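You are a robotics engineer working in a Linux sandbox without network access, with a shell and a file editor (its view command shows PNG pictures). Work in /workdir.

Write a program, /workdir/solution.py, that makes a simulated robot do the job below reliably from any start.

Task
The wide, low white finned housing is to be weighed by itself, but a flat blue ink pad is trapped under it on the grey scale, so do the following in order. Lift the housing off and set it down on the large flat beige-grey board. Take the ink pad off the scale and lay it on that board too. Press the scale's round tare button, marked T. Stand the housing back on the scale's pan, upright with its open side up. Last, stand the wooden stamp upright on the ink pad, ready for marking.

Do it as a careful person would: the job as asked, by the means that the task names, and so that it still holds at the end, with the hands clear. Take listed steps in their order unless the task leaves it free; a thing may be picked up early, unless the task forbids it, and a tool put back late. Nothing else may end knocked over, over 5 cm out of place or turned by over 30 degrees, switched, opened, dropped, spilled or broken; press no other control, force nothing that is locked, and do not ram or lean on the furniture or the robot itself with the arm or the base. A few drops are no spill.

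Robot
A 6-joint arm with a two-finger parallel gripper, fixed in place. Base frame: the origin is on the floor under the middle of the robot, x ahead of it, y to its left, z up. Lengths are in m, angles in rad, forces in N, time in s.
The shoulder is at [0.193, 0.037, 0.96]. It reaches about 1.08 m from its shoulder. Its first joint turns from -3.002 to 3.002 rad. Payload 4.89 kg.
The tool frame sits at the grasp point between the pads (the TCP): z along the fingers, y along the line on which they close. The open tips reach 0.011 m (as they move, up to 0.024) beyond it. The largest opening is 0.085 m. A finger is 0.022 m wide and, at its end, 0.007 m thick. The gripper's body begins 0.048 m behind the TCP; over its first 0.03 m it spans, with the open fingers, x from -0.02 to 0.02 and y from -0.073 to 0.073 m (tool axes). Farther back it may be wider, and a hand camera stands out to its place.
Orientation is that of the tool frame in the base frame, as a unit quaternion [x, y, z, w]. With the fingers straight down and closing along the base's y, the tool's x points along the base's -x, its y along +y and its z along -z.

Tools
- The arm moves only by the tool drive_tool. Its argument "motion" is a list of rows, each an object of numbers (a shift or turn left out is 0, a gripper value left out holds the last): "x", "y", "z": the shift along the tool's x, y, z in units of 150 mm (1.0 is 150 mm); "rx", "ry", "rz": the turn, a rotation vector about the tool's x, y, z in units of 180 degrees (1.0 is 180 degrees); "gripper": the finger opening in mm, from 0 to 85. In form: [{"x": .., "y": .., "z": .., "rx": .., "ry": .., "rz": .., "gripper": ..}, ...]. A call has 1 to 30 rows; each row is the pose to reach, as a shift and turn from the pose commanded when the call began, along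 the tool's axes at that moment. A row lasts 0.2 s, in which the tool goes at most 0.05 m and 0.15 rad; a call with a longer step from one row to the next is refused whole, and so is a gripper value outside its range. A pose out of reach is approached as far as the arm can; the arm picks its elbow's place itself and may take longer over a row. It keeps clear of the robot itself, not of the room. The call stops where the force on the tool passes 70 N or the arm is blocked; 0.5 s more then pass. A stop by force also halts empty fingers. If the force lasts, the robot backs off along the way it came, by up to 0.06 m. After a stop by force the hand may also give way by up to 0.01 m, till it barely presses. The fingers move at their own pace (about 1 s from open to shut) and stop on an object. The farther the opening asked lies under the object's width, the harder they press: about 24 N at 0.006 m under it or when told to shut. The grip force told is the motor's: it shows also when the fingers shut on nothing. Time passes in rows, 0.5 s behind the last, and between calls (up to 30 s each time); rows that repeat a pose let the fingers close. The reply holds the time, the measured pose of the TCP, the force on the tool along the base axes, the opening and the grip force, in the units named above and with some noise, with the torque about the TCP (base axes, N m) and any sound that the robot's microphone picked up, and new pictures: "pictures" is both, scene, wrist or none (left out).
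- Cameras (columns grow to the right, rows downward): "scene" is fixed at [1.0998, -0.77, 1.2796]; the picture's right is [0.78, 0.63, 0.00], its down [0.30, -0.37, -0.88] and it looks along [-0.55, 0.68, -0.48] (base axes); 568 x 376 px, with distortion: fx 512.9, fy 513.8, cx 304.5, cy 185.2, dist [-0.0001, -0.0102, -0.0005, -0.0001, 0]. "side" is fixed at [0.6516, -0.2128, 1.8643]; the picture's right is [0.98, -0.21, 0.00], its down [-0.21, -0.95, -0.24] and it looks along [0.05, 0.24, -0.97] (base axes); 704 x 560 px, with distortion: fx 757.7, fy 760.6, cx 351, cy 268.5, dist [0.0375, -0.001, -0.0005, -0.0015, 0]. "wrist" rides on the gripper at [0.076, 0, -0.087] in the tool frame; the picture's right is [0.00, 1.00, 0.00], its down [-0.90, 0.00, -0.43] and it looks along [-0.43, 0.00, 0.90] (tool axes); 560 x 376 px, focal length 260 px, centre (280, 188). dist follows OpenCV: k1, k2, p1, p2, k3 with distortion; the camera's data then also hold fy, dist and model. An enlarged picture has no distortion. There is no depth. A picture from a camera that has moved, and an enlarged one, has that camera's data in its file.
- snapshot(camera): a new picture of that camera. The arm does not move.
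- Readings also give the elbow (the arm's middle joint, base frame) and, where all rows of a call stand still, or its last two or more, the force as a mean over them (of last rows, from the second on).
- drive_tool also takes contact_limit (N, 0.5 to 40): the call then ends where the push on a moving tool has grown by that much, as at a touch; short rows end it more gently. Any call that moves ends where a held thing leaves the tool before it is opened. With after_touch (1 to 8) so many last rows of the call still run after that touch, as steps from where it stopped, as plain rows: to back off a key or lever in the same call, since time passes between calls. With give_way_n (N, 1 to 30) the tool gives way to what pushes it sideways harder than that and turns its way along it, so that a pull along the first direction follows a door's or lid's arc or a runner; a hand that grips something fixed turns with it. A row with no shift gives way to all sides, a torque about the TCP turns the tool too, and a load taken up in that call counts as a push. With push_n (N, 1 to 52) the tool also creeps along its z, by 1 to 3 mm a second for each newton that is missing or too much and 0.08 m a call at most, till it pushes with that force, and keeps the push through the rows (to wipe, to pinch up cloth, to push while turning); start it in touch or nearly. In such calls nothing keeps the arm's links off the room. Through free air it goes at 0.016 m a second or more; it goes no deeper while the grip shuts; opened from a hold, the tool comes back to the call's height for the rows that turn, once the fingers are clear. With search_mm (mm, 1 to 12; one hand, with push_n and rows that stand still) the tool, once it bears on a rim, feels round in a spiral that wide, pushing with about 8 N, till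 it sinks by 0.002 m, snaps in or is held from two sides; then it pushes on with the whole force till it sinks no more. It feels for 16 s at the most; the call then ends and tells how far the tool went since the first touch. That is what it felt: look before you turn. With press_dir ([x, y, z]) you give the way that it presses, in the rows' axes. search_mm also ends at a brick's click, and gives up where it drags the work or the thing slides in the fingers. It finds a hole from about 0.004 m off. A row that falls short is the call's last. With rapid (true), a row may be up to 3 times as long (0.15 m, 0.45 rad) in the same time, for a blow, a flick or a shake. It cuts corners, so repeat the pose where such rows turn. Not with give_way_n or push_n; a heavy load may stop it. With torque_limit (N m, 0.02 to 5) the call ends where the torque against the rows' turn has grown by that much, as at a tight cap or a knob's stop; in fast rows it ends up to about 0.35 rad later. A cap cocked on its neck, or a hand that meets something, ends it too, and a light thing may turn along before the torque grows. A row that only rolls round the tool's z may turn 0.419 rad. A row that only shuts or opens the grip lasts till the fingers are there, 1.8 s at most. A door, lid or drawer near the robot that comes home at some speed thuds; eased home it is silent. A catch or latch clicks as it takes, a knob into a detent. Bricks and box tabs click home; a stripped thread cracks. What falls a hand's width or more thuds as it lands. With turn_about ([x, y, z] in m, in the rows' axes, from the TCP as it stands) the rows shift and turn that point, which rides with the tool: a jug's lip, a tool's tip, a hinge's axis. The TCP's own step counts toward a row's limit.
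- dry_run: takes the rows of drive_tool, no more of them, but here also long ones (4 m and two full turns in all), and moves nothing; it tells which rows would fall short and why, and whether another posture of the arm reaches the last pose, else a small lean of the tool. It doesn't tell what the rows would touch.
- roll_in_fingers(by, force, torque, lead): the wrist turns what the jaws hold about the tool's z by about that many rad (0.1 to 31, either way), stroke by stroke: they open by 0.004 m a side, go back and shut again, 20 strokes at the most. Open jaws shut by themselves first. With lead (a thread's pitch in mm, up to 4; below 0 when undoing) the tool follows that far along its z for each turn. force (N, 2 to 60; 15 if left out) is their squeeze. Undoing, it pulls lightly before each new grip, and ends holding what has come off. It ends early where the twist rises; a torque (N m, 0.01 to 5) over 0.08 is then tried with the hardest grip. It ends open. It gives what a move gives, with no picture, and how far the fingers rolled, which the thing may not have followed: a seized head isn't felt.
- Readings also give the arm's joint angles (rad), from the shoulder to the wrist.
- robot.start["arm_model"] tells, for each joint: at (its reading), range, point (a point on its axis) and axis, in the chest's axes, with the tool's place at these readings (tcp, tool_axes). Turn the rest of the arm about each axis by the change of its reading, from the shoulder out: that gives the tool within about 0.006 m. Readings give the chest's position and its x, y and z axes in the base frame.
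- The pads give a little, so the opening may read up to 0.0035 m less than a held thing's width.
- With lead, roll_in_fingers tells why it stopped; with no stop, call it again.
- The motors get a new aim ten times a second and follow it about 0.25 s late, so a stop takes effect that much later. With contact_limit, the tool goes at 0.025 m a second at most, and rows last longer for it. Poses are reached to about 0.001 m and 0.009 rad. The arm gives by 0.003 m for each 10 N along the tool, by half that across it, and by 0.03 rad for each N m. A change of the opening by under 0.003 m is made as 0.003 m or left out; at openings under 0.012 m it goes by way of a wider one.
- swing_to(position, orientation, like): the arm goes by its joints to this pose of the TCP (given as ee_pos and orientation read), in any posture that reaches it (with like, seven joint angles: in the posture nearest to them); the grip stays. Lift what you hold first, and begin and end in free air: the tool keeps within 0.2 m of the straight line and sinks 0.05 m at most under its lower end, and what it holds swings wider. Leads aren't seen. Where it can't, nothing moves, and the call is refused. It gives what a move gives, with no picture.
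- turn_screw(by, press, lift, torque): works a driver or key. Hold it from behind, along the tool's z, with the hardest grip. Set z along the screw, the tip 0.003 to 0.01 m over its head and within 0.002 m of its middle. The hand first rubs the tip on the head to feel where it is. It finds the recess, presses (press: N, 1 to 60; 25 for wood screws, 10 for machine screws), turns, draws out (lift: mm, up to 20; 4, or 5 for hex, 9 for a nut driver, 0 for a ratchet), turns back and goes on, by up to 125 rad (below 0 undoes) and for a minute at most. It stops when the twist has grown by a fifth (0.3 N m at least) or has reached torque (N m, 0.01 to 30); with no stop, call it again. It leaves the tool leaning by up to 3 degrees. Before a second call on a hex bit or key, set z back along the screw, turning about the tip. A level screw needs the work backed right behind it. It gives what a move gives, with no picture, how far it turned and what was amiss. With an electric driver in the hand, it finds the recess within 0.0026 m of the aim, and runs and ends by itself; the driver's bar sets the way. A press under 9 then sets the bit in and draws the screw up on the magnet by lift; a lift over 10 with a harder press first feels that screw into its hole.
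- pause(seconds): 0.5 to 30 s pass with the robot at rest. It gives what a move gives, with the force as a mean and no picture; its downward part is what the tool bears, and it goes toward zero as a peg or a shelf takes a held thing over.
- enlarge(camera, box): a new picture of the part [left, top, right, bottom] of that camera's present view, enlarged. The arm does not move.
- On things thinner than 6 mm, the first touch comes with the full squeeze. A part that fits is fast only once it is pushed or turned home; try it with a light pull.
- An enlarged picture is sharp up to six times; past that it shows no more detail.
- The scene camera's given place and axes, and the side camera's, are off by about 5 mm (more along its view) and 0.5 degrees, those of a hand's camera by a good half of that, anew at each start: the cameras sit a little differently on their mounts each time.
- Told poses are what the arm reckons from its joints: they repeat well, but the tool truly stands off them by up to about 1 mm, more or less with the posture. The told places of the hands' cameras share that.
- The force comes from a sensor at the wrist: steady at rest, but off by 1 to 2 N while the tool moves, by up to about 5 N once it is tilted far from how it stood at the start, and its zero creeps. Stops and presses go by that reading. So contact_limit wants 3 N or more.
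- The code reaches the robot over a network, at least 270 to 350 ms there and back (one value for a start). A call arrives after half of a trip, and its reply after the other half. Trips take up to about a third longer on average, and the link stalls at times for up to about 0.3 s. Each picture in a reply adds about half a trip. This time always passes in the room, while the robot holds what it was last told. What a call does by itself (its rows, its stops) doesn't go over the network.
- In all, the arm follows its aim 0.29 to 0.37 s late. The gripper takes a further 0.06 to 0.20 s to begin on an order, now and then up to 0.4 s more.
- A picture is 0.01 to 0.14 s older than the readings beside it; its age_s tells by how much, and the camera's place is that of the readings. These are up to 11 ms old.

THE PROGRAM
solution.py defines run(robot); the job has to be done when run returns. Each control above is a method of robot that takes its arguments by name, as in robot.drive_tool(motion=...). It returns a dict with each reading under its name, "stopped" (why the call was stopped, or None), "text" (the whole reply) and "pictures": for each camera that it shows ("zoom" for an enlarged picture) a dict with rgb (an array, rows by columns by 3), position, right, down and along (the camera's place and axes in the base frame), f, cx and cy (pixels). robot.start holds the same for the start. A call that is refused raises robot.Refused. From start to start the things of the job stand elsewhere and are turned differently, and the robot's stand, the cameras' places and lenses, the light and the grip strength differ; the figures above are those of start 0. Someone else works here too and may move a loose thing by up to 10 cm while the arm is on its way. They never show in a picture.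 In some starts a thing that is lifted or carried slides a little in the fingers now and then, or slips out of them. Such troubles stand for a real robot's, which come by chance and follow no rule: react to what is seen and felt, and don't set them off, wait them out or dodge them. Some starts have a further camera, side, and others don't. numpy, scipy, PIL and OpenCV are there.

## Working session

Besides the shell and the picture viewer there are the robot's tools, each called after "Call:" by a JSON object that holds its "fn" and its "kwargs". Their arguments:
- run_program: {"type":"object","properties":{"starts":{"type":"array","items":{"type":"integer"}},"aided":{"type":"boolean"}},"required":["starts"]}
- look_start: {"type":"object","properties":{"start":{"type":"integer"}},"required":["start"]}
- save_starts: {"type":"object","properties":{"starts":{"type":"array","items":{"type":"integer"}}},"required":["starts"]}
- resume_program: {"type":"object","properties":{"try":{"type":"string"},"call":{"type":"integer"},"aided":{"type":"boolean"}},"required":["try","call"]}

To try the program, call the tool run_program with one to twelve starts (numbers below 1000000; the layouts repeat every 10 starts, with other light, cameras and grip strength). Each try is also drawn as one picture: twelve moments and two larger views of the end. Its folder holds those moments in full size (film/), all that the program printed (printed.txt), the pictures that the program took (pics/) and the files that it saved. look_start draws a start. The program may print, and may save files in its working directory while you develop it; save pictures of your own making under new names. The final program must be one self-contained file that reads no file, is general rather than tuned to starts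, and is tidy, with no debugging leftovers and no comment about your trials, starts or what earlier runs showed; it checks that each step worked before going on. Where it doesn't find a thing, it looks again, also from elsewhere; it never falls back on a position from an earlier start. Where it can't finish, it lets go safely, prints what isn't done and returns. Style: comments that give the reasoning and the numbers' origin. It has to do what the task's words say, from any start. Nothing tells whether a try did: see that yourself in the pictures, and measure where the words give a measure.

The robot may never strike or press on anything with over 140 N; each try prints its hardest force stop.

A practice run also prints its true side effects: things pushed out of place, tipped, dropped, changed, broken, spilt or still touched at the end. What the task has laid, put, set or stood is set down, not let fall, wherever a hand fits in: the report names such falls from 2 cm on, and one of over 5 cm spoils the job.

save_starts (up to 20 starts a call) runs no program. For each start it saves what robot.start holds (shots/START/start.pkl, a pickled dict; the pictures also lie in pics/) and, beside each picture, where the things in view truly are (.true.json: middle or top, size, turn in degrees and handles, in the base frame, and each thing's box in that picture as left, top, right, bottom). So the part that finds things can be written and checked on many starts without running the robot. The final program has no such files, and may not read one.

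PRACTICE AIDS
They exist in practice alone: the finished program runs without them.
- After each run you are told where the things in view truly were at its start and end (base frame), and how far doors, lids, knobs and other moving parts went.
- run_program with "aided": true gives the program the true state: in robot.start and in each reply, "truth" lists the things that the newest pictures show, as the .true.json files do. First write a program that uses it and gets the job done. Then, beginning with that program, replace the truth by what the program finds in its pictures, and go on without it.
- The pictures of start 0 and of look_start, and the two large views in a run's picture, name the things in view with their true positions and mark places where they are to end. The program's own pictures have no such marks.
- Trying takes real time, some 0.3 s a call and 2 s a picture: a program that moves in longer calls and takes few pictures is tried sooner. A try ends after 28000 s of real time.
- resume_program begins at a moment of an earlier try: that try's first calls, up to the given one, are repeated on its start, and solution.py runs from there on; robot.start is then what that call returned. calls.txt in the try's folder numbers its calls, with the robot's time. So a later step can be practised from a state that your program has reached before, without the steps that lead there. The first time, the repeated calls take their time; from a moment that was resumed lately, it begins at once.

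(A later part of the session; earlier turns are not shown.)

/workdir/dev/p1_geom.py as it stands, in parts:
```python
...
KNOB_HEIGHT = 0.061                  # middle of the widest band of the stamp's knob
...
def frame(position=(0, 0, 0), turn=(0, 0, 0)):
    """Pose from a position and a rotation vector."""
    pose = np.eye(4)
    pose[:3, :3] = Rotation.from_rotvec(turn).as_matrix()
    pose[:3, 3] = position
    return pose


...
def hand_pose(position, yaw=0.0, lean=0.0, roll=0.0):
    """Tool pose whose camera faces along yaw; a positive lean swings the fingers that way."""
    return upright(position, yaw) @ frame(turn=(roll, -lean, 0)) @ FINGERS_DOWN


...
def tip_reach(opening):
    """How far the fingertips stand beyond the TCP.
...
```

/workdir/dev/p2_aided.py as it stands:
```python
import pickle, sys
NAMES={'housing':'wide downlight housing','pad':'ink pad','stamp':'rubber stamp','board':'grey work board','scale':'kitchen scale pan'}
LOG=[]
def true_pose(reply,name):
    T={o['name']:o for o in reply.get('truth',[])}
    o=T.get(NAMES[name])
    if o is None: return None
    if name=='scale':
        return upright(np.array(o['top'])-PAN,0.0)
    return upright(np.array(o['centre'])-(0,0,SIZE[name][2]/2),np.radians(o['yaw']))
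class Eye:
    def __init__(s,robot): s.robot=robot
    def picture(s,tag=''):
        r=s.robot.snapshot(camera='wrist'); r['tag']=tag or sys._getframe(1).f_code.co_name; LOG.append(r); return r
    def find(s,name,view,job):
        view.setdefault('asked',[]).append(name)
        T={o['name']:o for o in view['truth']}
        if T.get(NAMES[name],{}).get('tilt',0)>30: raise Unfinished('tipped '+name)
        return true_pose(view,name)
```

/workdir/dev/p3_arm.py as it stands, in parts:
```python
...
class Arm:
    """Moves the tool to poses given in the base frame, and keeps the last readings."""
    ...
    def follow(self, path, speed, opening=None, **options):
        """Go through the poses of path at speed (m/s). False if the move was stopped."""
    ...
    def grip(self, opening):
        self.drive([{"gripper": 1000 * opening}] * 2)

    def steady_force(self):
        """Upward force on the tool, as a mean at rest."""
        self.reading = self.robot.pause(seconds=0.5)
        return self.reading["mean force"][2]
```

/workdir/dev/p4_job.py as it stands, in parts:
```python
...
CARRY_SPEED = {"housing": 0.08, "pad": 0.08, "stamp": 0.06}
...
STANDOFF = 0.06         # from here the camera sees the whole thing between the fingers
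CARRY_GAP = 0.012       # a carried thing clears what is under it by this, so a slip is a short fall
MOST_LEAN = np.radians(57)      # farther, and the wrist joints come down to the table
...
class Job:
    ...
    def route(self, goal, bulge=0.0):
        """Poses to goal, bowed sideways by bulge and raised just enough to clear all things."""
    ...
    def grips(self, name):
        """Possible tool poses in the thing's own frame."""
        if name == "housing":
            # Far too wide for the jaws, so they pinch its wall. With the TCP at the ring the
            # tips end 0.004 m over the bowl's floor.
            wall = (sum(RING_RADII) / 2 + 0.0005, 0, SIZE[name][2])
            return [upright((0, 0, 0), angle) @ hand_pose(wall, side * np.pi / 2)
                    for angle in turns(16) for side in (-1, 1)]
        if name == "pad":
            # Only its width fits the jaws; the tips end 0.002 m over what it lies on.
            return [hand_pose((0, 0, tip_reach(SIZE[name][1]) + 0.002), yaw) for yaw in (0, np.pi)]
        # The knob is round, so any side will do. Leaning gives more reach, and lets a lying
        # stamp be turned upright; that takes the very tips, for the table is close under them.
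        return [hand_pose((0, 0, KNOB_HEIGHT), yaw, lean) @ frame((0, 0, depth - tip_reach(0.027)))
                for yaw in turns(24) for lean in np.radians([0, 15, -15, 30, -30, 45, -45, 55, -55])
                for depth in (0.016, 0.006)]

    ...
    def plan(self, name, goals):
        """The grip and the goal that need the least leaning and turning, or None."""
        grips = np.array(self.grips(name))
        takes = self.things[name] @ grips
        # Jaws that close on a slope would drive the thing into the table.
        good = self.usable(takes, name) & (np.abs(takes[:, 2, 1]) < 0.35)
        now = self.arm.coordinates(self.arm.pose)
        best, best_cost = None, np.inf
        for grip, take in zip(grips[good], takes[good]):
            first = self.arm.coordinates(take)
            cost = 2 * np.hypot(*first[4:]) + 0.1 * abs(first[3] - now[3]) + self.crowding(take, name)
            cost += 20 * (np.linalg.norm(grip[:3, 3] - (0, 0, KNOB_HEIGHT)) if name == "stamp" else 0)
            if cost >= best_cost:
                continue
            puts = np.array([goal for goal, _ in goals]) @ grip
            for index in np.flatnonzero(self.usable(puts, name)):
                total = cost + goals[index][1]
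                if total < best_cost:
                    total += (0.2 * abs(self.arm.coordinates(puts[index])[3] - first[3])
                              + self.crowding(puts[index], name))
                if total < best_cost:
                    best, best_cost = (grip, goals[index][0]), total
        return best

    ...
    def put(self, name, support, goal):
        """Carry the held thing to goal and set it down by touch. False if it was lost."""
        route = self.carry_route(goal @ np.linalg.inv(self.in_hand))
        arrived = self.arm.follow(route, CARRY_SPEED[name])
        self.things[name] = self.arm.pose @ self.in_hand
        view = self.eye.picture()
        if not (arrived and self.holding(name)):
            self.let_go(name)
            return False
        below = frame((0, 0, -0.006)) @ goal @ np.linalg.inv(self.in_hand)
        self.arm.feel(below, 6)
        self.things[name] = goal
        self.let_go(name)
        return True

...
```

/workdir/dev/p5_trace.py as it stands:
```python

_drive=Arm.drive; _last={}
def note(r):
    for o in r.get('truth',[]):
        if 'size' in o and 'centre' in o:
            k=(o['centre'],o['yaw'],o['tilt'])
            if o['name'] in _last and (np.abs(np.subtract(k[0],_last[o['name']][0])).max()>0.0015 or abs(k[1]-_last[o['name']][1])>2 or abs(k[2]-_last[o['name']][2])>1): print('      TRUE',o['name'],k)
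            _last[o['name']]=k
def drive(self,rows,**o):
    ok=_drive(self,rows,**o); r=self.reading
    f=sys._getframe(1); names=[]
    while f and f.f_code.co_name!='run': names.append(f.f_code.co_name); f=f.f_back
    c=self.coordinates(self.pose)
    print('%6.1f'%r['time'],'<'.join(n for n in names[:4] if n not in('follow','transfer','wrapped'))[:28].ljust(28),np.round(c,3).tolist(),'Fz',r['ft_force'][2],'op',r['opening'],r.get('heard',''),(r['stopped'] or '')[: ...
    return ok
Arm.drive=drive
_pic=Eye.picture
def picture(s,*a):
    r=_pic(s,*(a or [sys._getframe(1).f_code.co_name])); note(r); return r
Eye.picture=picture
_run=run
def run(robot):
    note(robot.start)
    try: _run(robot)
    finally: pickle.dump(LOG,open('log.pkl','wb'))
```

View /workdir/dev/out/a.png

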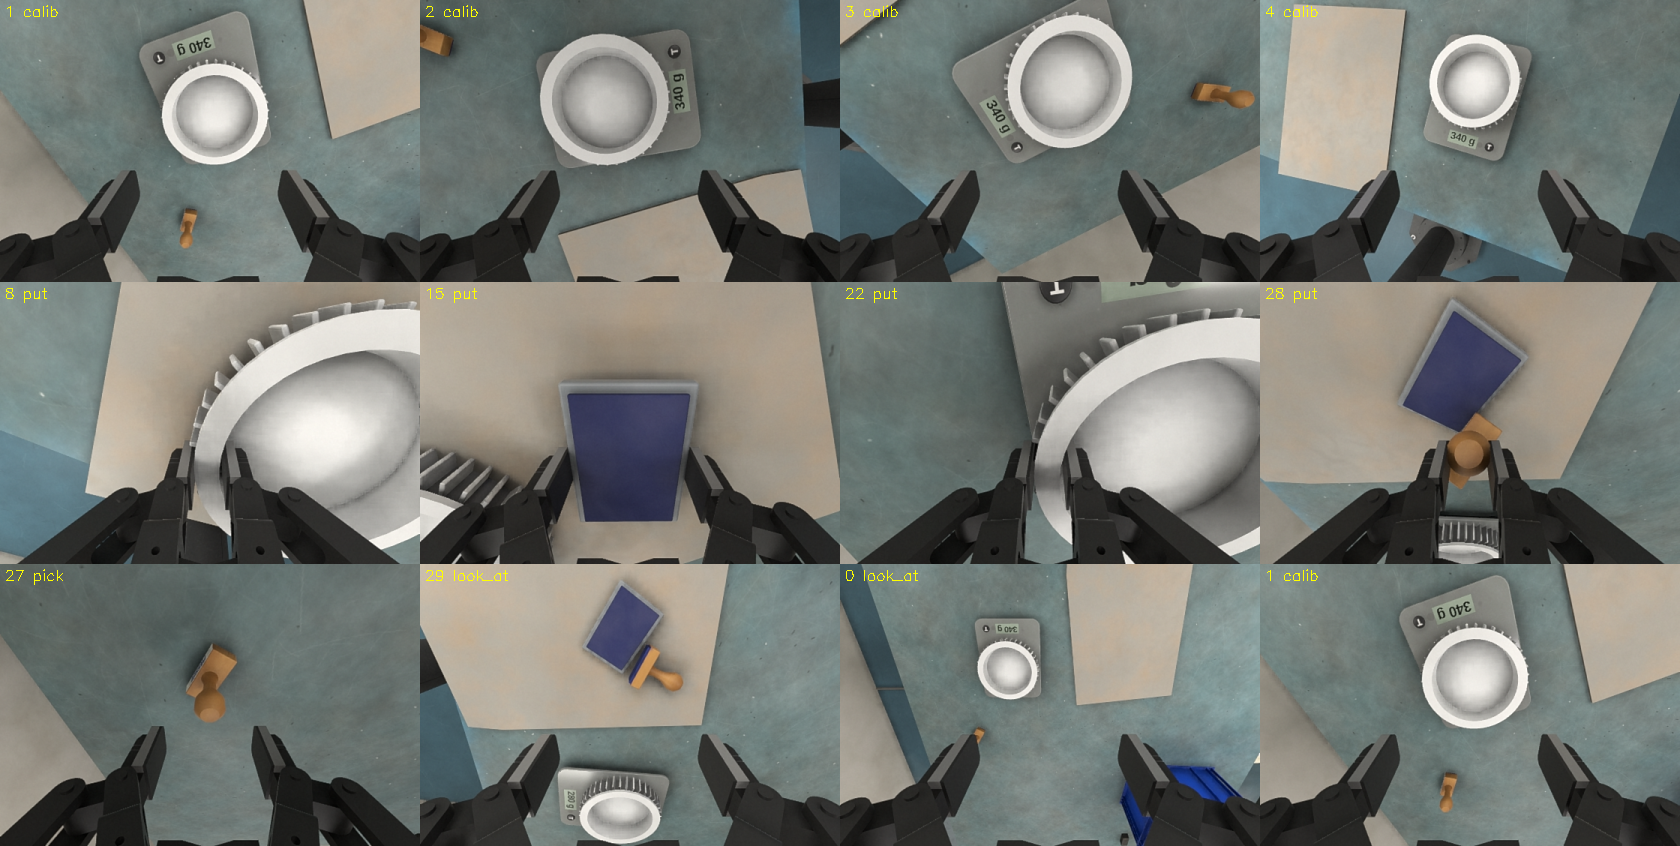

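```bash
cd /workdir; python3 - <<'E'
import re
s=open('dev/p4_job.py').read()
s=s.replace("CARRY_GAP = 0.012 ","CARRY_GAP = 0.022 ")
s=s.replace("""        return [hand_pose((0, 0, KNOB_HEIGHT), yaw, lean) @ frame((0, 0, depth - tip_reach(0.027)))""","""        return [hand_pose((0, 0, KNOB_HEIGHT - 0.007 * (depth > 0.01)), yaw, lean) @ frame((0, 0, depth - tip_reach(0.027)))""")
s=s.replace("""            cost += 20 * (np.linalg.norm(grip[:3, 3] - (0, 0, KNOB_HEIGHT)) if name == "stamp" else 0)""","""            cost += 20 * (np.linalg.norm(grip[:3, 3] - (0, 0, KNOB_HEIGHT-0.007)) if name == "stamp" else 0)""")
s=s.replace("""        arrived = self.arm.follow(route, CARRY_SPEED[name])
        self.things[name] = self.arm.pose @ self.in_hand
        view = self.eye.picture()
""","""        for part in [route[:1]] + np.array_split(route[1:], 3):
            arrived = self.arm.follow(part, CARRY_SPEED[name])
            self.things[name] = self.arm.pose @ self.in_hand
            view = self.eye.picture()
            t = true_pose(view, name)
            if t is not None: print('      slide', name, np.round(1000*(t[:3,3]-self.things[name][:3,3]),1), 'F', self.arm.steady_force())
            if not arrived: break
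""")
open('dev/p4_job.py','w').write(s)
s=open('dev/p5_trace.py').read()
s=s.replace("    finally: pickle.dump(LOG,open('log.pkl','wb'))","""    finally:
        pickle.dump(LOG,open('log.pkl','wb')); open('trace.txt','w').write(BUF.getvalue())""")
s=s.replace("_drive=Arm.drive;","""import io, builtins
BUF=io.StringIO()
def print(*a,**k):
    builtins.print(*a,file=BUF,**k)
    if 'NOT' in str(a[0]).upper()[:4]: builtins.print(*a)
_drive=Arm.drive;""")
open('dev/p5_trace.py','w').write(s)
E
cat dev/p1_geom.py dev/p2_aided.py dev/p3_arm.py dev/p4_job.py dev/p5_trace.py > solution.py; python3 -c "import solution"
```

```text
(no output)
```

Call:
{"fn": "run_program", "kwargs": {"starts": [0,1,2,3,5,6,7,8,9,14], "aided": true}}

```text
start 0: the program ran to its end; ended at 281 s after 155 calls; force stops 0; side effects: none; picture: runs/005_start0/film.png
truly, at the start (base frame, m): wide downlight housing middle [0.748, -0.11, 0.807], turned -90.0 degrees; grey work board middle [0.649, 0.207, 0.763], turned 6.0 degrees; kitchen scale tare button middle [0.644, -0.165, 0.779], slid to -0.0 (shut 0.0, open 0.002); kitchen scale pan top [0.748, -0.11, 0.778], turned -90.0 degrees; rubber stamp middle [0.986, -0.245, 0.797], turned -32.0 degrees
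truly, at the end (base frame, m): wide downlight housing middle [0.748, -0.112, 0.795], turned -91.0 degrees; grey work board middle [0.649, 0.207, 0.763], turned 6.0 degrees; ink pad middle [0.734, 0.216, 0.772], turned -114.0 degrees; kitchen scale tare button middle [0.644, -0.165, 0.779], slid to -0.0 (shut 0.0, open 0.002); kitchen scale pan top [0.748, -0.11, 0.778], turned -90.0 degrees; rubber stamp middle [0.734, 0.216, 0.815], turned -114.0 degrees; kitchen scale middle [0.73, -0.11, 0.769], turned -90.0 degrees
truly, parts that move: kitchen scale tare button slides from 0 (shut) to 2 (open) mm: -0 at the start, -0 to 1.5 on the way, -0 at the end

start 1: the program ran to its end; ended at 242 s after 136 calls; force stops 0; side effects: none; picture: runs/005_start1/film.png
truly, at the start (base frame, m): wide downlight housing middle [0.698, -0.11, 0.807], turned -90.0 degrees; grey work board middle [0.693, 0.166, 0.763], turned -176.0 degrees; kitchen scale tare button middle [0.594, -0.165, 0.779], slid to -0.0 (shut 0.0, open 0.002); kitchen scale pan top [0.698, -0.11, 0.778], turned -90.0 degrees; rubber stamp middle [1.053, -0.084, 0.797], turned 73.0 degrees; kitchen scale middle [0.68, -0.11, 0.769], turned -90.0 degrees
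truly, at the end (base frame, m): wide downlight housing middle [0.698, -0.113, 0.795], turned -91.0 degrees; grey work board middle [0.693, 0.166, 0.763], turned -176.0 degrees; ink pad middle [0.778, 0.172, 0.772], turned -116.0 degrees; kitchen scale tare button middle [0.594, -0.165, 0.779], slid to -0.0 (shut 0.0, open 0.002); kitchen scale pan top [0.698, -0.11, 0.778], turned -90.0 degrees; rubber stamp middle [0.78, 0.172, 0.815], turned 61.0 degrees; kitchen scale middle [0.68, -0.11, 0.769], turned -90.0 degrees
truly, parts that move: kitchen scale tare button slides from 0 (shut) to 2 (open) mm: -0 at the start, -0 to 1.5 on the way, -0 at the end

start 2: the program ran to its end; ended at 256 s after 149 calls; force stops 0; side effects: none; picture: runs/005_start2/film.png
truly, at the start (base frame, m): wide downlight housing middle [0.698, -0.21, 0.807], turned -90.0 degrees; grey work board middle [0.641, 0.148, 0.763], turned -8.0 degrees; kitchen scale tare button middle [0.594, -0.265, 0.779], slid to -0.0 (shut 0.0, open 0.002); kitchen scale pan top [0.698, -0.21, 0.778], turned -90.0 degrees; rubber stamp middle [0.928, -0.166, 0.797], turned 43.0 degrees; kitchen scale middle [0.68, -0.21, 0.769], turned -90.0 degrees
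truly, at the end (base frame, m): wide downlight housing middle [0.699, -0.208, 0.795], turned -105.0 degrees; grey work board middle [0.641, 0.148, 0.763], turned -8.0 degrees; ink pad middle [0.725, 0.136, 0.772], turned -68.0 degrees; kitchen scale tare button middle [0.594, -0.265, 0.779], slid to -0.0 (shut 0.0, open 0.002); kitchen scale pan top [0.698, -0.21, 0.778], turned -90.0 degrees; rubber stamp middle [0.726, 0.135, 0.815], turned 113.0 degrees; kitchen scale middle [0.68, -0.21, 0.769], turned -90.0 degrees
truly, parts that move: kitchen scale tare button slides from 0 (shut) to 2 (open) mm: -0 at the start, -0 to 1.4 on the way, -0 at the end

start 3: the program ran to its end; ended at 214 s after 132 calls; force stops 0; side effects: none; picture: runs/005_start3/film.png
truly, at the start (base frame, m): wide downlight housing middle [0.698, -0.16, 0.807], turned -90.0 degrees; grey work board middle [0.629, 0.147, 0.763], turned -166.0 degrees; kitchen scale tare button middle [0.594, -0.215, 0.779], slid to -0.0 (shut 0.0, open 0.002); kitchen scale pan top [0.698, -0.16, 0.778], turned -90.0 degrees; rubber stamp middle [0.921, 0.0, 0.797], turned 15.0 degrees; kitchen scale middle [0.68, -0.16, 0.769], turned -90.0 degrees
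truly, at the end (base frame, m): wide downlight housing middle [0.699, -0.162, 0.795], turned -79.0 degrees; grey work board middle [0.629, 0.147, 0.763], turned -166.0 degrees; ink pad middle [0.712, 0.168, 0.772], turned -106.0 degrees; kitchen scale tare button middle [0.594, -0.215, 0.779], slid to -0.0 (shut 0.0, open 0.002); kitchen scale pan top [0.698, -0.16, 0.778], turned -90.0 degrees; rubber stamp middle [0.712, 0.168, 0.815], turned 74.0 degrees; kitchen scale middle [0.68, -0.16, 0.769], turned -90.0 degrees
truly, parts that move: kitchen scale tare button slides from 0 (shut) to 2 (open) mm: -0 at the start, -0 to 1.1 on the way, -0 at the end

start 5: the program ran to its end; ended at 244 s after 136 calls; force stops 0; side effects: none; picture: runs/005_start5/film.png
truly, at the start (base frame, m): wide downlight housing middle [0.698, -0.16, 0.807], turned -90.0 degrees; grey work board middle [0.614, 0.179, 0.763], turned -3.0 degrees; kitchen scale tare button middle [0.594, -0.215, 0.779], slid to -0.0 (shut 0.0, open 0.002); kitchen scale pan top [0.698, -0.16, 0.778], turned -90.0 degrees; rubber stamp middle [0.78, -0.036, 0.797], turned -21.0 degrees; kitchen scale middle [0.68, -0.16, 0.769], turned -90.0 degrees
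truly, at the end (base frame, m): wide downlight housing middle [0.698, -0.162, 0.795], turned -90.0 degrees; grey work board middle [0.614, 0.179, 0.763], turned -3.0 degrees; ink pad middle [0.699, 0.174, 0.772], turned -63.0 degrees; kitchen scale tare button middle [0.594, -0.215, 0.779], slid to -0.0 (shut 0.0, open 0.002); kitchen scale pan top [0.698, -0.16, 0.778], turned -90.0 degrees; rubber stamp middle [0.699, 0.173, 0.815], turned -62.0 degrees; kitchen scale middle [0.68, -0.16, 0.769], turned -90.0 degrees
truly, parts that move: kitchen scale tare button slides from 0 (shut) to 2 (open) mm: -0 at the start, -0 to 1.5 on the way, -0 at the end

start 6: the program ran to its end; ended at 293 s after 166 calls; force stops 0; side effects: none; picture: runs/005_start6/film.png
truly, at the start (base frame, m): wide downlight housing middle [0.698, -0.16, 0.807], turned -90.0 degrees; grey work board middle [0.61, 0.164, 0.763], turned 93.0 degrees; ink pad middle [0.698, -0.16, 0.784], turned -90.0 degrees; kitchen scale tare button middle [0.594, -0.215, 0.779], slid to -0.0 (shut 0.0, open 0.002); kitchen scale pan top [0.698, -0.16, 0.778], turned -90.0 degrees; rubber stamp middle [0.995, -0.102, 0.797], turned 10.0 degrees
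truly, at the end (base frame, m): wide downlight housing middle [0.698, -0.163, 0.795], turned -89.0 degrees; grey work board middle [0.61, 0.164, 0.763], turned 93.0 degrees; ink pad middle [0.614, 0.079, 0.772], turned -86.0 degrees; kitchen scale tare button middle [0.594, -0.215, 0.779], slid to -0.0 (shut 0.0, open 0.002); kitchen scale pan top [0.698, -0.16, 0.778], turned -90.0 degrees; rubber stamp middle [0.614, 0.08, 0.815], turned 94.0 degrees; kitchen scale middle [0.68, -0.16, 0.769], turned -90.0 degrees
truly, parts that move: kitchen scale tare button slides from 0 (shut) to 2 (open) mm: -0 at the start, -0 to 1.6 on the way, -0 at the end

start 7: the program ran to its end; ended at 240 s after 136 calls; force stops 0; side effects: none; picture: runs/005_start7/film.png
truly, at the start (base frame, m): wide downlight housing middle [0.748, -0.16, 0.807], turned -90.0 degrees; grey work board middle [0.607, 0.21, 0.763], turned 179.0 degrees; kitchen scale tare button middle [0.644, -0.215, 0.779], slid to -0.0 (shut 0.0, open 0.002); kitchen scale pan top [0.748, -0.16, 0.778], turned -90.0 degrees; rubber stamp middle [0.849, -0.015, 0.797], turned -94.0 degrees
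truly, at the end (base frame, m): wide downlight housing middle [0.748, -0.163, 0.795], turned -90.0 degrees; grey work board middle [0.607, 0.21, 0.763], turned 179.0 degrees; ink pad middle [0.69, 0.211, 0.772], turned -60.0 degrees; kitchen scale tare button middle [0.644, -0.215, 0.779], slid to -0.0 (shut 0.0, open 0.002); kitchen scale pan top [0.748, -0.16, 0.778], turned -90.0 degrees; rubber stamp middle [0.689, 0.206, 0.815], turned -43.0 degrees; kitchen scale middle [0.73, -0.16, 0.769], turned -90.0 degrees
truly, parts that move: kitchen scale tare button slides from 0 (shut) to 2 (open) mm: -0 at the start, -0 to 1.5 on the way, -0 at the end

start 8: the program ran to its end; ended at 226 s after 132 calls; force stops 0; side effects: none; picture: runs/005_start8/film.png
truly, at the start (base frame, m): wide downlight housing middle [0.648, -0.21, 0.807], turned -90.0 degrees; grey work board middle [0.765, 0.129, 0.763], turned 105.0 degrees; kitchen scale tare button middle [0.544, -0.265, 0.779], slid to -0.0 (shut 0.0, open 0.002); kitchen scale pan top [0.648, -0.21, 0.778], turned -90.0 degrees; rubber stamp middle [0.886, -0.336, 0.797], turned -62.0 degrees; kitchen scale middle [0.63, -0.21, 0.769], turned -90.0 degrees
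truly, at the end (base frame, m): wide downlight housing middle [0.647, -0.207, 0.795], turned -77.0 degrees; grey work board middle [0.765, 0.129, 0.763], turned 105.0 degrees; ink pad middle [0.787, 0.047, 0.772], turned -75.0 degrees; kitchen scale tare button middle [0.544, -0.265, 0.779], slid to -0.0 (shut 0.0, open 0.002); kitchen scale pan top [0.648, -0.21, 0.778], turned -90.0 degrees; rubber stamp middle [0.787, 0.048, 0.815], turned -76.0 degrees; kitchen scale middle [0.63, -0.21, 0.769], turned -90.0 degrees
truly, parts that move: kitchen scale tare button slides from 0 (shut) to 2 (open) mm: -0 at the start, -0 to 1.1 on the way, -0 at the end

start 9: the program ran to its end; ended at 214 s after 132 calls; force stops 0; side effects: none; picture: runs/005_start9/film.png
truly, at the start (base frame, m): wide downlight housing middle [0.648, -0.21, 0.807], turned -90.0 degrees; grey work board middle [0.707, 0.108, 0.763], turned -88.0 degrees; kitchen scale tare button middle [0.544, -0.265, 0.779], slid to -0.0 (shut 0.0, open 0.002); kitchen scale pan top [0.648, -0.21, 0.778], turned -90.0 degrees; rubber stamp middle [0.788, -0.168, 0.797], turned 7.0 degrees
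truly, at the end (base frame, m): wide downlight housing middle [0.648, -0.213, 0.795], turned -90.0 degrees; grey work board middle [0.707, 0.108, 0.763], turned -88.0 degrees; ink pad middle [0.711, 0.023, 0.772], turned -88.0 degrees; kitchen scale tare button middle [0.544, -0.265, 0.779], slid to -0.0 (shut 0.0, open 0.002); kitchen scale pan top [0.648, -0.21, 0.778], turned -90.0 degrees; rubber stamp middle [0.711, 0.023, 0.815], turned 92.0 degrees; kitchen scale middle [0.63, -0.21, 0.769], turned -90.0 degrees
truly, parts that move: kitchen scale tare button slides from 0 (shut) to 2 (open) mm: -0 at the start, -0 to 1.3 on the way, -0 at the end

start 14: the program ran to its end; ended at 239 s after 134 calls; force stops 0; side effects: none; picture: runs/005_start14/film.png
truly, at the start (base frame, m): wide downlight housing middle [0.648, -0.21, 0.807], turned -90.0 degrees; grey work board middle [0.724, 0.122, 0.763], turned 17.0 degrees; kitchen scale tare button middle [0.544, -0.265, 0.779], slid to -0.0 (shut 0.0, open 0.002); kitchen scale pan top [0.648, -0.21, 0.778], turned -90.0 degrees; rubber stamp middle [1.044, -0.298, 0.797], turned -36.0 degrees; kitchen scale middle [0.63, -0.21, 0.769], turned -90.0 degrees
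truly, at the end (base frame, m): wide downlight housing middle [0.648, -0.213, 0.795], turned -104.0 degrees; grey work board middle [0.724, 0.122, 0.763], turned 17.0 degrees; ink pad middle [0.643, 0.097, 0.772], turned -103.0 degrees; kitchen scale tare button middle [0.544, -0.265, 0.779], slid to -0.0 (shut 0.0, open 0.002); kitchen scale pan top [0.648, -0.21, 0.778], turned -90.0 degrees; rubber stamp middle [0.643, 0.096, 0.815], turned -104.0 degrees; kitchen scale middle [0.63, -0.21, 0.769], turned -90.0 degrees
truly, parts that move: kitchen scale tare button slides from 0 (shut) to 2 (open) mm: -0 at the start, -0 to 1 on the way, -0 at the end
```

```bash
cd /workdir; for s in 0 1 2 3 5 6 7 8 9 14; do echo "== $s"; grep slide runs/005_start$s/trace.txt | awk '{$1="";printf "%s |", substr($2,1,1) $3 $4 $5 $6 $7 $8 $9}'; echo; grep -n "left the tool" runs/005_start$s/trace.txt | cut -c1-140; done; grep -v look_at runs/005_start0/trace.txt | cut -c1-140 | grep -B6 -A8 "left the"; grep -v look_at runs/005_start6/trace.txt | cut -c1-140 | grep -B4 -A7 "left the"
```

```text
== 0
h[-0.31.93.3]F-3.05 |h[0.21.83.2]F-2.61 |h[0.12.42.5]F-2.71 |h[0.32.12.6]F-2.84 |p[-0.1-0.10.9]F-1.0 |p[-3.3-32.-22.1]F-0.03 |p[-0.40.1-0.4]F-1.19 |p[-0.90.30.7]F-0.48 |p[-0.30.20.2]F-0.54 |p[-0.10.2-0.2]F-0.59 |h[0.5-1.52.4]F-3.42 |h[0.9-1.93.4]F-2.54 |h[0.1-2.22.]F-2.58 |h[0.3-2.12.6]F-2.98 |s[-0.3-0.2-0.2]F-1.49 |s[-0.2-0.40.4]F-0.89 |s[-0.30.4-0.3]F-0.85 |s[-0.40.1-0.2]F-0.14 |
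48: 122.5 put                          [0.71, -0.012, 0.818, 1.405, -0.007, -0.002] Fz -0.1 op 0.0268  stopped in row 8: the held thing left
== 1
h[-0.12.43.3]F-3.05 |h[0.32.42.6]F-2.67 |h[0.42.71.8]F-2.54 |h[0.51.92.6]F-2.47 |p[-0.4-0.20.6]F-1.01 |p[-0.3-0.80.5]F-0.34 |p[0.10.50.3]F-0.68 |p[-0.4-0.1.6]F-0.68 |h[-0.1-1.92.5]F-3.02 |h[0.6-2.2.8]F-2.96 |h[0.6-2.33.1]F-2.59 |h[-0.2-2.2.3]F-2.45 |s[0.70.7-0.3]F-0.77 |s[1.-0.6-0.8]F0.13 |s[0.6-0.1-4.2]F0.25 |s[-0.20.4-4.4]F-0.11 |
== 2
h[-0.3-2.83.2]F-3.64 |h[-0.6-2.42.9]F-3.03 |h[-0.9-2.3.]F-2.83 |h[-0.1-2.53.]F-3.42 |p[-0.2-0.7-0.9]F-1.05 |p[0.4-1.3-0.1]F-1.08 |p[0.1-0.7-0.2]F-1.06 |p[0.6-0.4-1.]F-1.0 |h[0.42.23.3]F-3.47 |h[-14.734.2-21.9]F-0.2 |h[1.22.44.3]F-3.31 |h[0.62.43.3]F-3.02 |h[0.52.14.5]F-2.41 |h[0.52.84.2]F-3.07 |s[0.2-0.5-1.]F-0.96 |s[0.60.1-0.4]F-0.89 |s[-0.10.1-1.]F-0.57 |s[-0.1-0.6-1.]F-0.58 |
71: 156.8 put                          [0.591, 0.156, 0.822, -0.102, -0.002, 0.006] Fz 0.0 op 0.0  stopped in row 6: the held thing left the
== 3
h[-0.12.33.2]F-2.82 |h[0.12.33.6]F-2.33 |h[0.43.52.1]F-3.07 |h[-0.13.2.1]F-3.42 |p[0.30.5-0.2]F-1.42 |p[-0.2-0.-0.4]F-1.19 |p[0.50.2-0.4]F-1.49 |p[-0.40.1-0.6]F-0.85 |h[1.-1.93.1]F-3.49 |h[0.6-2.34.1]F-3.82 |h[-0.2-1.53.5]F-3.1 |h[2.1-2.12.]F-3.34 |s[0.40.1-0.4]F-1.35 |s[-0.20.40.1]F-1.04 |s[0.40.4-0.2]F-0.58 |s[-0.20.50.1]F-0.54 |
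== 5
h[-0.4-2.2.9]F-2.74 |h[-0.6-2.13.8]F-2.48 |h[-0.7-2.73.2]F-2.65 |h[-0.8-2.84.1]F-2.63 |p[-0.2-0.3-0.6]F-0.67 |p[-0.6-0.90.3]F-0.21 |p[0.8-0.5-3.]F-0.59 |p[0.2-0.8-3.7]F-0.27 |h[-0.3-2.43.9]F-2.27 |h[-0.5-1.93.3]F-2.62 |h[0.2-1.63.4]F-2.12 |h[-0.4-1.33.7]F-2.56 |s[0.4-0.50.4]F-0.32 |s[-0.1-0.7-0.]F-0.25 |s[0.-0.30.1]F-0.61 |s[-0.4-0.6-0.1]F-0.12 |
== 6
h[-1.-2.83.1]F-4.0 |h[-0.1-3.72.9]F-3.43 |h[-1.-4.13.6]F-2.9 |h[-0.6-2.73.]F-3.24 |p[0.0.1-0.9]F-1.04 |p[-0.50.9-0.3]F-1.13 |p[-0.30.6-0.]F-0.74 |p[-0.80.-0.5]F-1.16 |h[-0.5-2.73.]F-3.31 |h[-0.4-2.3.2]F-3.42 |h[-0.8-1.51.9]F-3.11 |h[-0.3-2.72.]F-3.4 |s[0.3-0.7-0.8]F-0.94 |s[0.-0.3-0.8]F-0.5 |s[39.-7.2-28.5]F-0.18 |s[0.60.10.3]F-0.94 |s[0.40.30.3]F-0.53 |s[-0.30.51.]F-0.17 |s[-0.8-0.10.5]F-0.1 |
110: 245.3 put                          [0.767, 0.005, 0.85, 0.791, 0.263, -0.001] Fz -0.4 op 0.0  stopped in row 11: the held thing left th
== 7
h[-0.8-2.43.9]F-3.09 |h[-0.6-2.13.4]F-3.07 |h[-0.6-2.83.9]F-2.4 |h[-0.6-3.43.1]F-2.86 |p[-0.60.1-0.8]F-0.83 |p[0.-0.5-0.9]F-0.5 |p[-0.6-0.5-1.]F-0.61 |p[-0.-0.6-1.1]F-0.55 |h[-0.-1.93.]F-2.78 |h[-0.3-1.82.6]F-2.58 |h[-0.5-2.7-0.4]F-2.3 |h[-0.3-1.6-0.7]F-2.45 |s[-0.7-0.70.1]F-0.16 |s[-2.4-0.3-21.6]F0.53 |s[-2.7-0.8-21.7]F-0.36 |s[-2.2-2.1-22.]F0.41 |
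== 8
h[-0.-2.13.1]F-3.06 |h[-0.5-2.22.7]F-2.66 |h[-0.-2.13.2]F-2.41 |h[0.5-2.12.2]F-2.58 |p[-0.70.0.1]F-0.64 |p[0.2-0.3-0.6]F-0.05 |p[-0.6-0.5-0.7]F-0.49 |p[0.3-0.50.2]F-0.27 |h[-1.62.63.4]F-2.72 |h[-1.92.53.6]F-2.31 |h[-1.62.23.2]F-2.53 |h[-0.63.43.6]F-2.39 |s[0.10.2-1.2]F-0.23 |s[-0.0.6-1.2]F0.06 |s[-0.4-0.1-0.6]F0.03 |s[-1.40.7-0.1]F-0.15 |
== 9
h[-0.9-2.43.]F-2.74 |h[0.1-2.2.7]F-2.13 |h[0.3-2.82.3]F-2.28 |h[0.5-2.82.5]F-2.16 |p[-0.70.2-0.3]F0.41 |p[0.0.5-0.3]F-0.62 |p[-0.4-0.1-0.2]F-1.06 |p[-0.10.2-0.5]F-0.2 |h[0.5-2.24.]F-2.48 |h[-0.3-2.33.6]F-2.09 |h[-0.3-2.73.3]F-2.73 |h[0.-2.23.7]F-2.15 |s[0.4-0.3-0.]F-0.14 |s[-0.40.0.1]F0.02 |s[-0.40.10.1]F-0.12 |s[0.20.2-0.]F-0.3 |
== 14
h[-0.-2.82.6]F-3.28 |h[-0.3-2.43.4]F-2.64 |h[-0.6-3.22.9]F-2.88 |h[-1.-2.52.3]F-2.95 |p[-0.3-0.5-0.8]F-1.04 |p[-1.-1.-0.2]F-0.53 |p[0.-0.2-0.3]F-0.6 |p[-0.8-0.4-1.1]F-0.72 |h[-0.9-3.44.1]F-2.97 |h[-1.1-2.63.6]F-2.34 |h[-0.6-2.53.5]F-2.72 |h[-1.1-1.73.5]F-2.62 |s[1.-0.70.9]F-2.27 |s[0.4-0.70.2]F-1.91 |s[0.2-0.80.3]F-1.26 |s[0.4-0.80.6]F-0.63 |
      slide stamp [ 0.3 -0.7 -0.8] F -0.94
 240.4 put                          [0.865, -0.04, 0.843, 0.404, 0.262, -0.0] Fz -0.4 op 0.0267  
      TRUE rubber stamp ([0.867, -0.04, 0.818], 38.0, 0)
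      slide stamp [ 0.  -0.3 -0.8] F -0.5
 245.3 put                          [0.767, 0.005, 0.85, 0.791, 0.263, -0.001] Fz -0.4 op 0.0  stopped in row 11: the held thing left the to
      TRUE rubber stamp ([0.807, -0.001, 0.797], 26.0, 0)
      slide stamp [ 39.   -7.2 -28.5] F -0.18
 249.4 grip<let_go<put              [0.766, 0.005, 0.85, 0.793, 0.261, -0.0] Fz 0.0 op 0.0563  
 251.2 let_go<put                   [0.755, -0.006, 0.908, 0.793, 0.261, -0.0] Fz -0.6 op 0.0563  
 258.7 travel<pick                  [0.808, -0.003, 0.882, 0.732, -0.006, 0.0] Fz -0.7 op 0.0563  
 260.4 pick                         [0.809, -0.001, 0.871, 0.732, 0.003, -0.003] Fz -0.1 op 0.0563  
 264.0 feel<pick                    [0.807, -0.002, 0.822, 0.732, 0.003, -0.003] Fz 0.1 op 0.0563  
```

```bash
cd /workdir; python3 - <<'E'
import glob
for f in sorted(glob.glob('runs/005_*/trace.txt')):
    L=open(f).read().split('\n'); last=''; prev=''; out=[]
    for l in L:
        if 'TRUE' in l:
            if 'put' not in last and 'put' not in prev: out.append((last[:40],l.strip()))
        elif 'slide' not in l: prev=last; last=l
    print(f,out, sum('travel<pick' in l for l in L))
E
grep -v look_at runs/005_start0/trace.txt | cut -c1-120 | grep -A4 "the held th";  grep -v look_at runs/005_start2/trace.txt | cut -c1-130 | grep -A4 "held th"; tail -22 runs/005_start7/trace.txt | cut -c1-120
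```

```text
runs/005_start0/trace.txt [(' 106.6 travel<pick                  [0.7', 'TRUE ink pad ([0.698, -0.126, 0.784], -92.0, 0)')] 6
runs/005_start1/trace.txt [] 4
runs/005_start14/trace.txt [('  76.2 travel<look_at<locate        [0.7', 'TRUE wide downlight housing ([0.805, 0.144, 0.783], -102.0, 0)')] 4
runs/005_start2/trace.txt [] 5
runs/005_start3/trace.txt [] 4
runs/005_start5/trace.txt [] 4
runs/005_start6/trace.txt [(' 115.8 travel<look_at<locate        [0.6', 'TRUE ink pad ([0.632, -0.15, 0.784], -89.0, 0)')] 6
runs/005_start7/trace.txt [] 4
runs/005_start8/trace.txt [] 4
runs/005_start9/trace.txt [] 4
 156.8 put                          [0.591, 0.156, 0.822, -0.102, -0.002, 0.006] Fz 0.0 op 0.0  stopped in row 6: the held thing l
      TRUE wide downlight housing ([0.569, 0.118, 0.783], -100.0, 0)
      slide housing [-14.7  34.2 -21.9] F -0.2
 160.7 grip<let_go<put              [0.591, 0.156, 0.822, -0.102, -0.002, 0.006] Fz 0.2 op 0.0464  
 162.5 let_go<put                   [0.591, 0.156, 0.882, -0.102, -0.0, 0.006] Fz -0.7 op 0.0464  
 208.0 pick                         [0.849, -0.016, 0.871, -0.07, -0.002, -0.0] Fz 0.7 op 0.056  
 211.5 feel<pick                    [0.849, -0.015, 0.821, -0.07, 0.006, -0.004] Fz 1.1 op 0.056  
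 213.7 grip<pick                    [0.849, -0.014, 0.822, -0.07, 0.006, 0.0] Fz 0.2 op 0.0267  
 215.2 put                          [0.849, -0.014, 0.843, -0.07, 0.006, 0.0] Fz 0.0 op 0.0267  
      TRUE rubber stamp ([0.849, -0.015, 0.819], -94.0, 0)
      slide stamp [-0.7 -0.7  0.1] F -0.16
 219.6 put                          [0.796, 0.059, 0.849, 0.118, 0.004, 0.002] Fz 0.4 op 0.0256  
      TRUE rubber stamp ([0.794, 0.059, 0.803], -65.0, 1)
      slide stamp [ -2.4  -0.3 -21.6] F 0.53
 224.3 put                          [0.744, 0.134, 0.861, 0.313, -0.0, -0.002] Fz -0.3 op 0.0256  
      TRUE rubber stamp ([0.741, 0.133, 0.815], -54.0, 2)
      slide stamp [ -2.7  -0.8 -21.7] F -0.36
 228.8 put                          [0.692, 0.208, 0.861, 0.507, -0.002, -0.001] Fz 0.4 op 0.0256  
      TRUE ink pad ([0.69, 0.211, 0.772], -60.0, 0)
      TRUE rubber stamp ([0.69, 0.206, 0.815], -43.0, 2)
      slide stamp [ -2.2  -2.1 -22. ] F 0.41
 232.1 feel<put                     [0.692, 0.208, 0.861, 0.507, -0.002, -0.001] Fz 1.0 op 0.0256  stopped in row 3: the
 233.9 grip<let_go<put              [0.692, 0.208, 0.861, 0.507, -0.001, -0.002] Fz 0.2 op 0.0564  
 235.7 let_go<put                   [0.692, 0.208, 0.921, 0.507, -0.001, -0.002] Fz 0.2 op 0.0564  
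 237.1 travel<look_at<locate        [0.721, 0.224, 0.973, 0.507, -0.002, -0.001] Fz 0.1 op 0.0853  
      TRUE rubber stamp ([0.689, 0.206, 0.815], -43.0, 0)
 239.0 travel<look_at<locate        [0.722, 0.225, 0.93, 0.507, 0.007, 0.004] Fz 0.8 op 0.0853  
```

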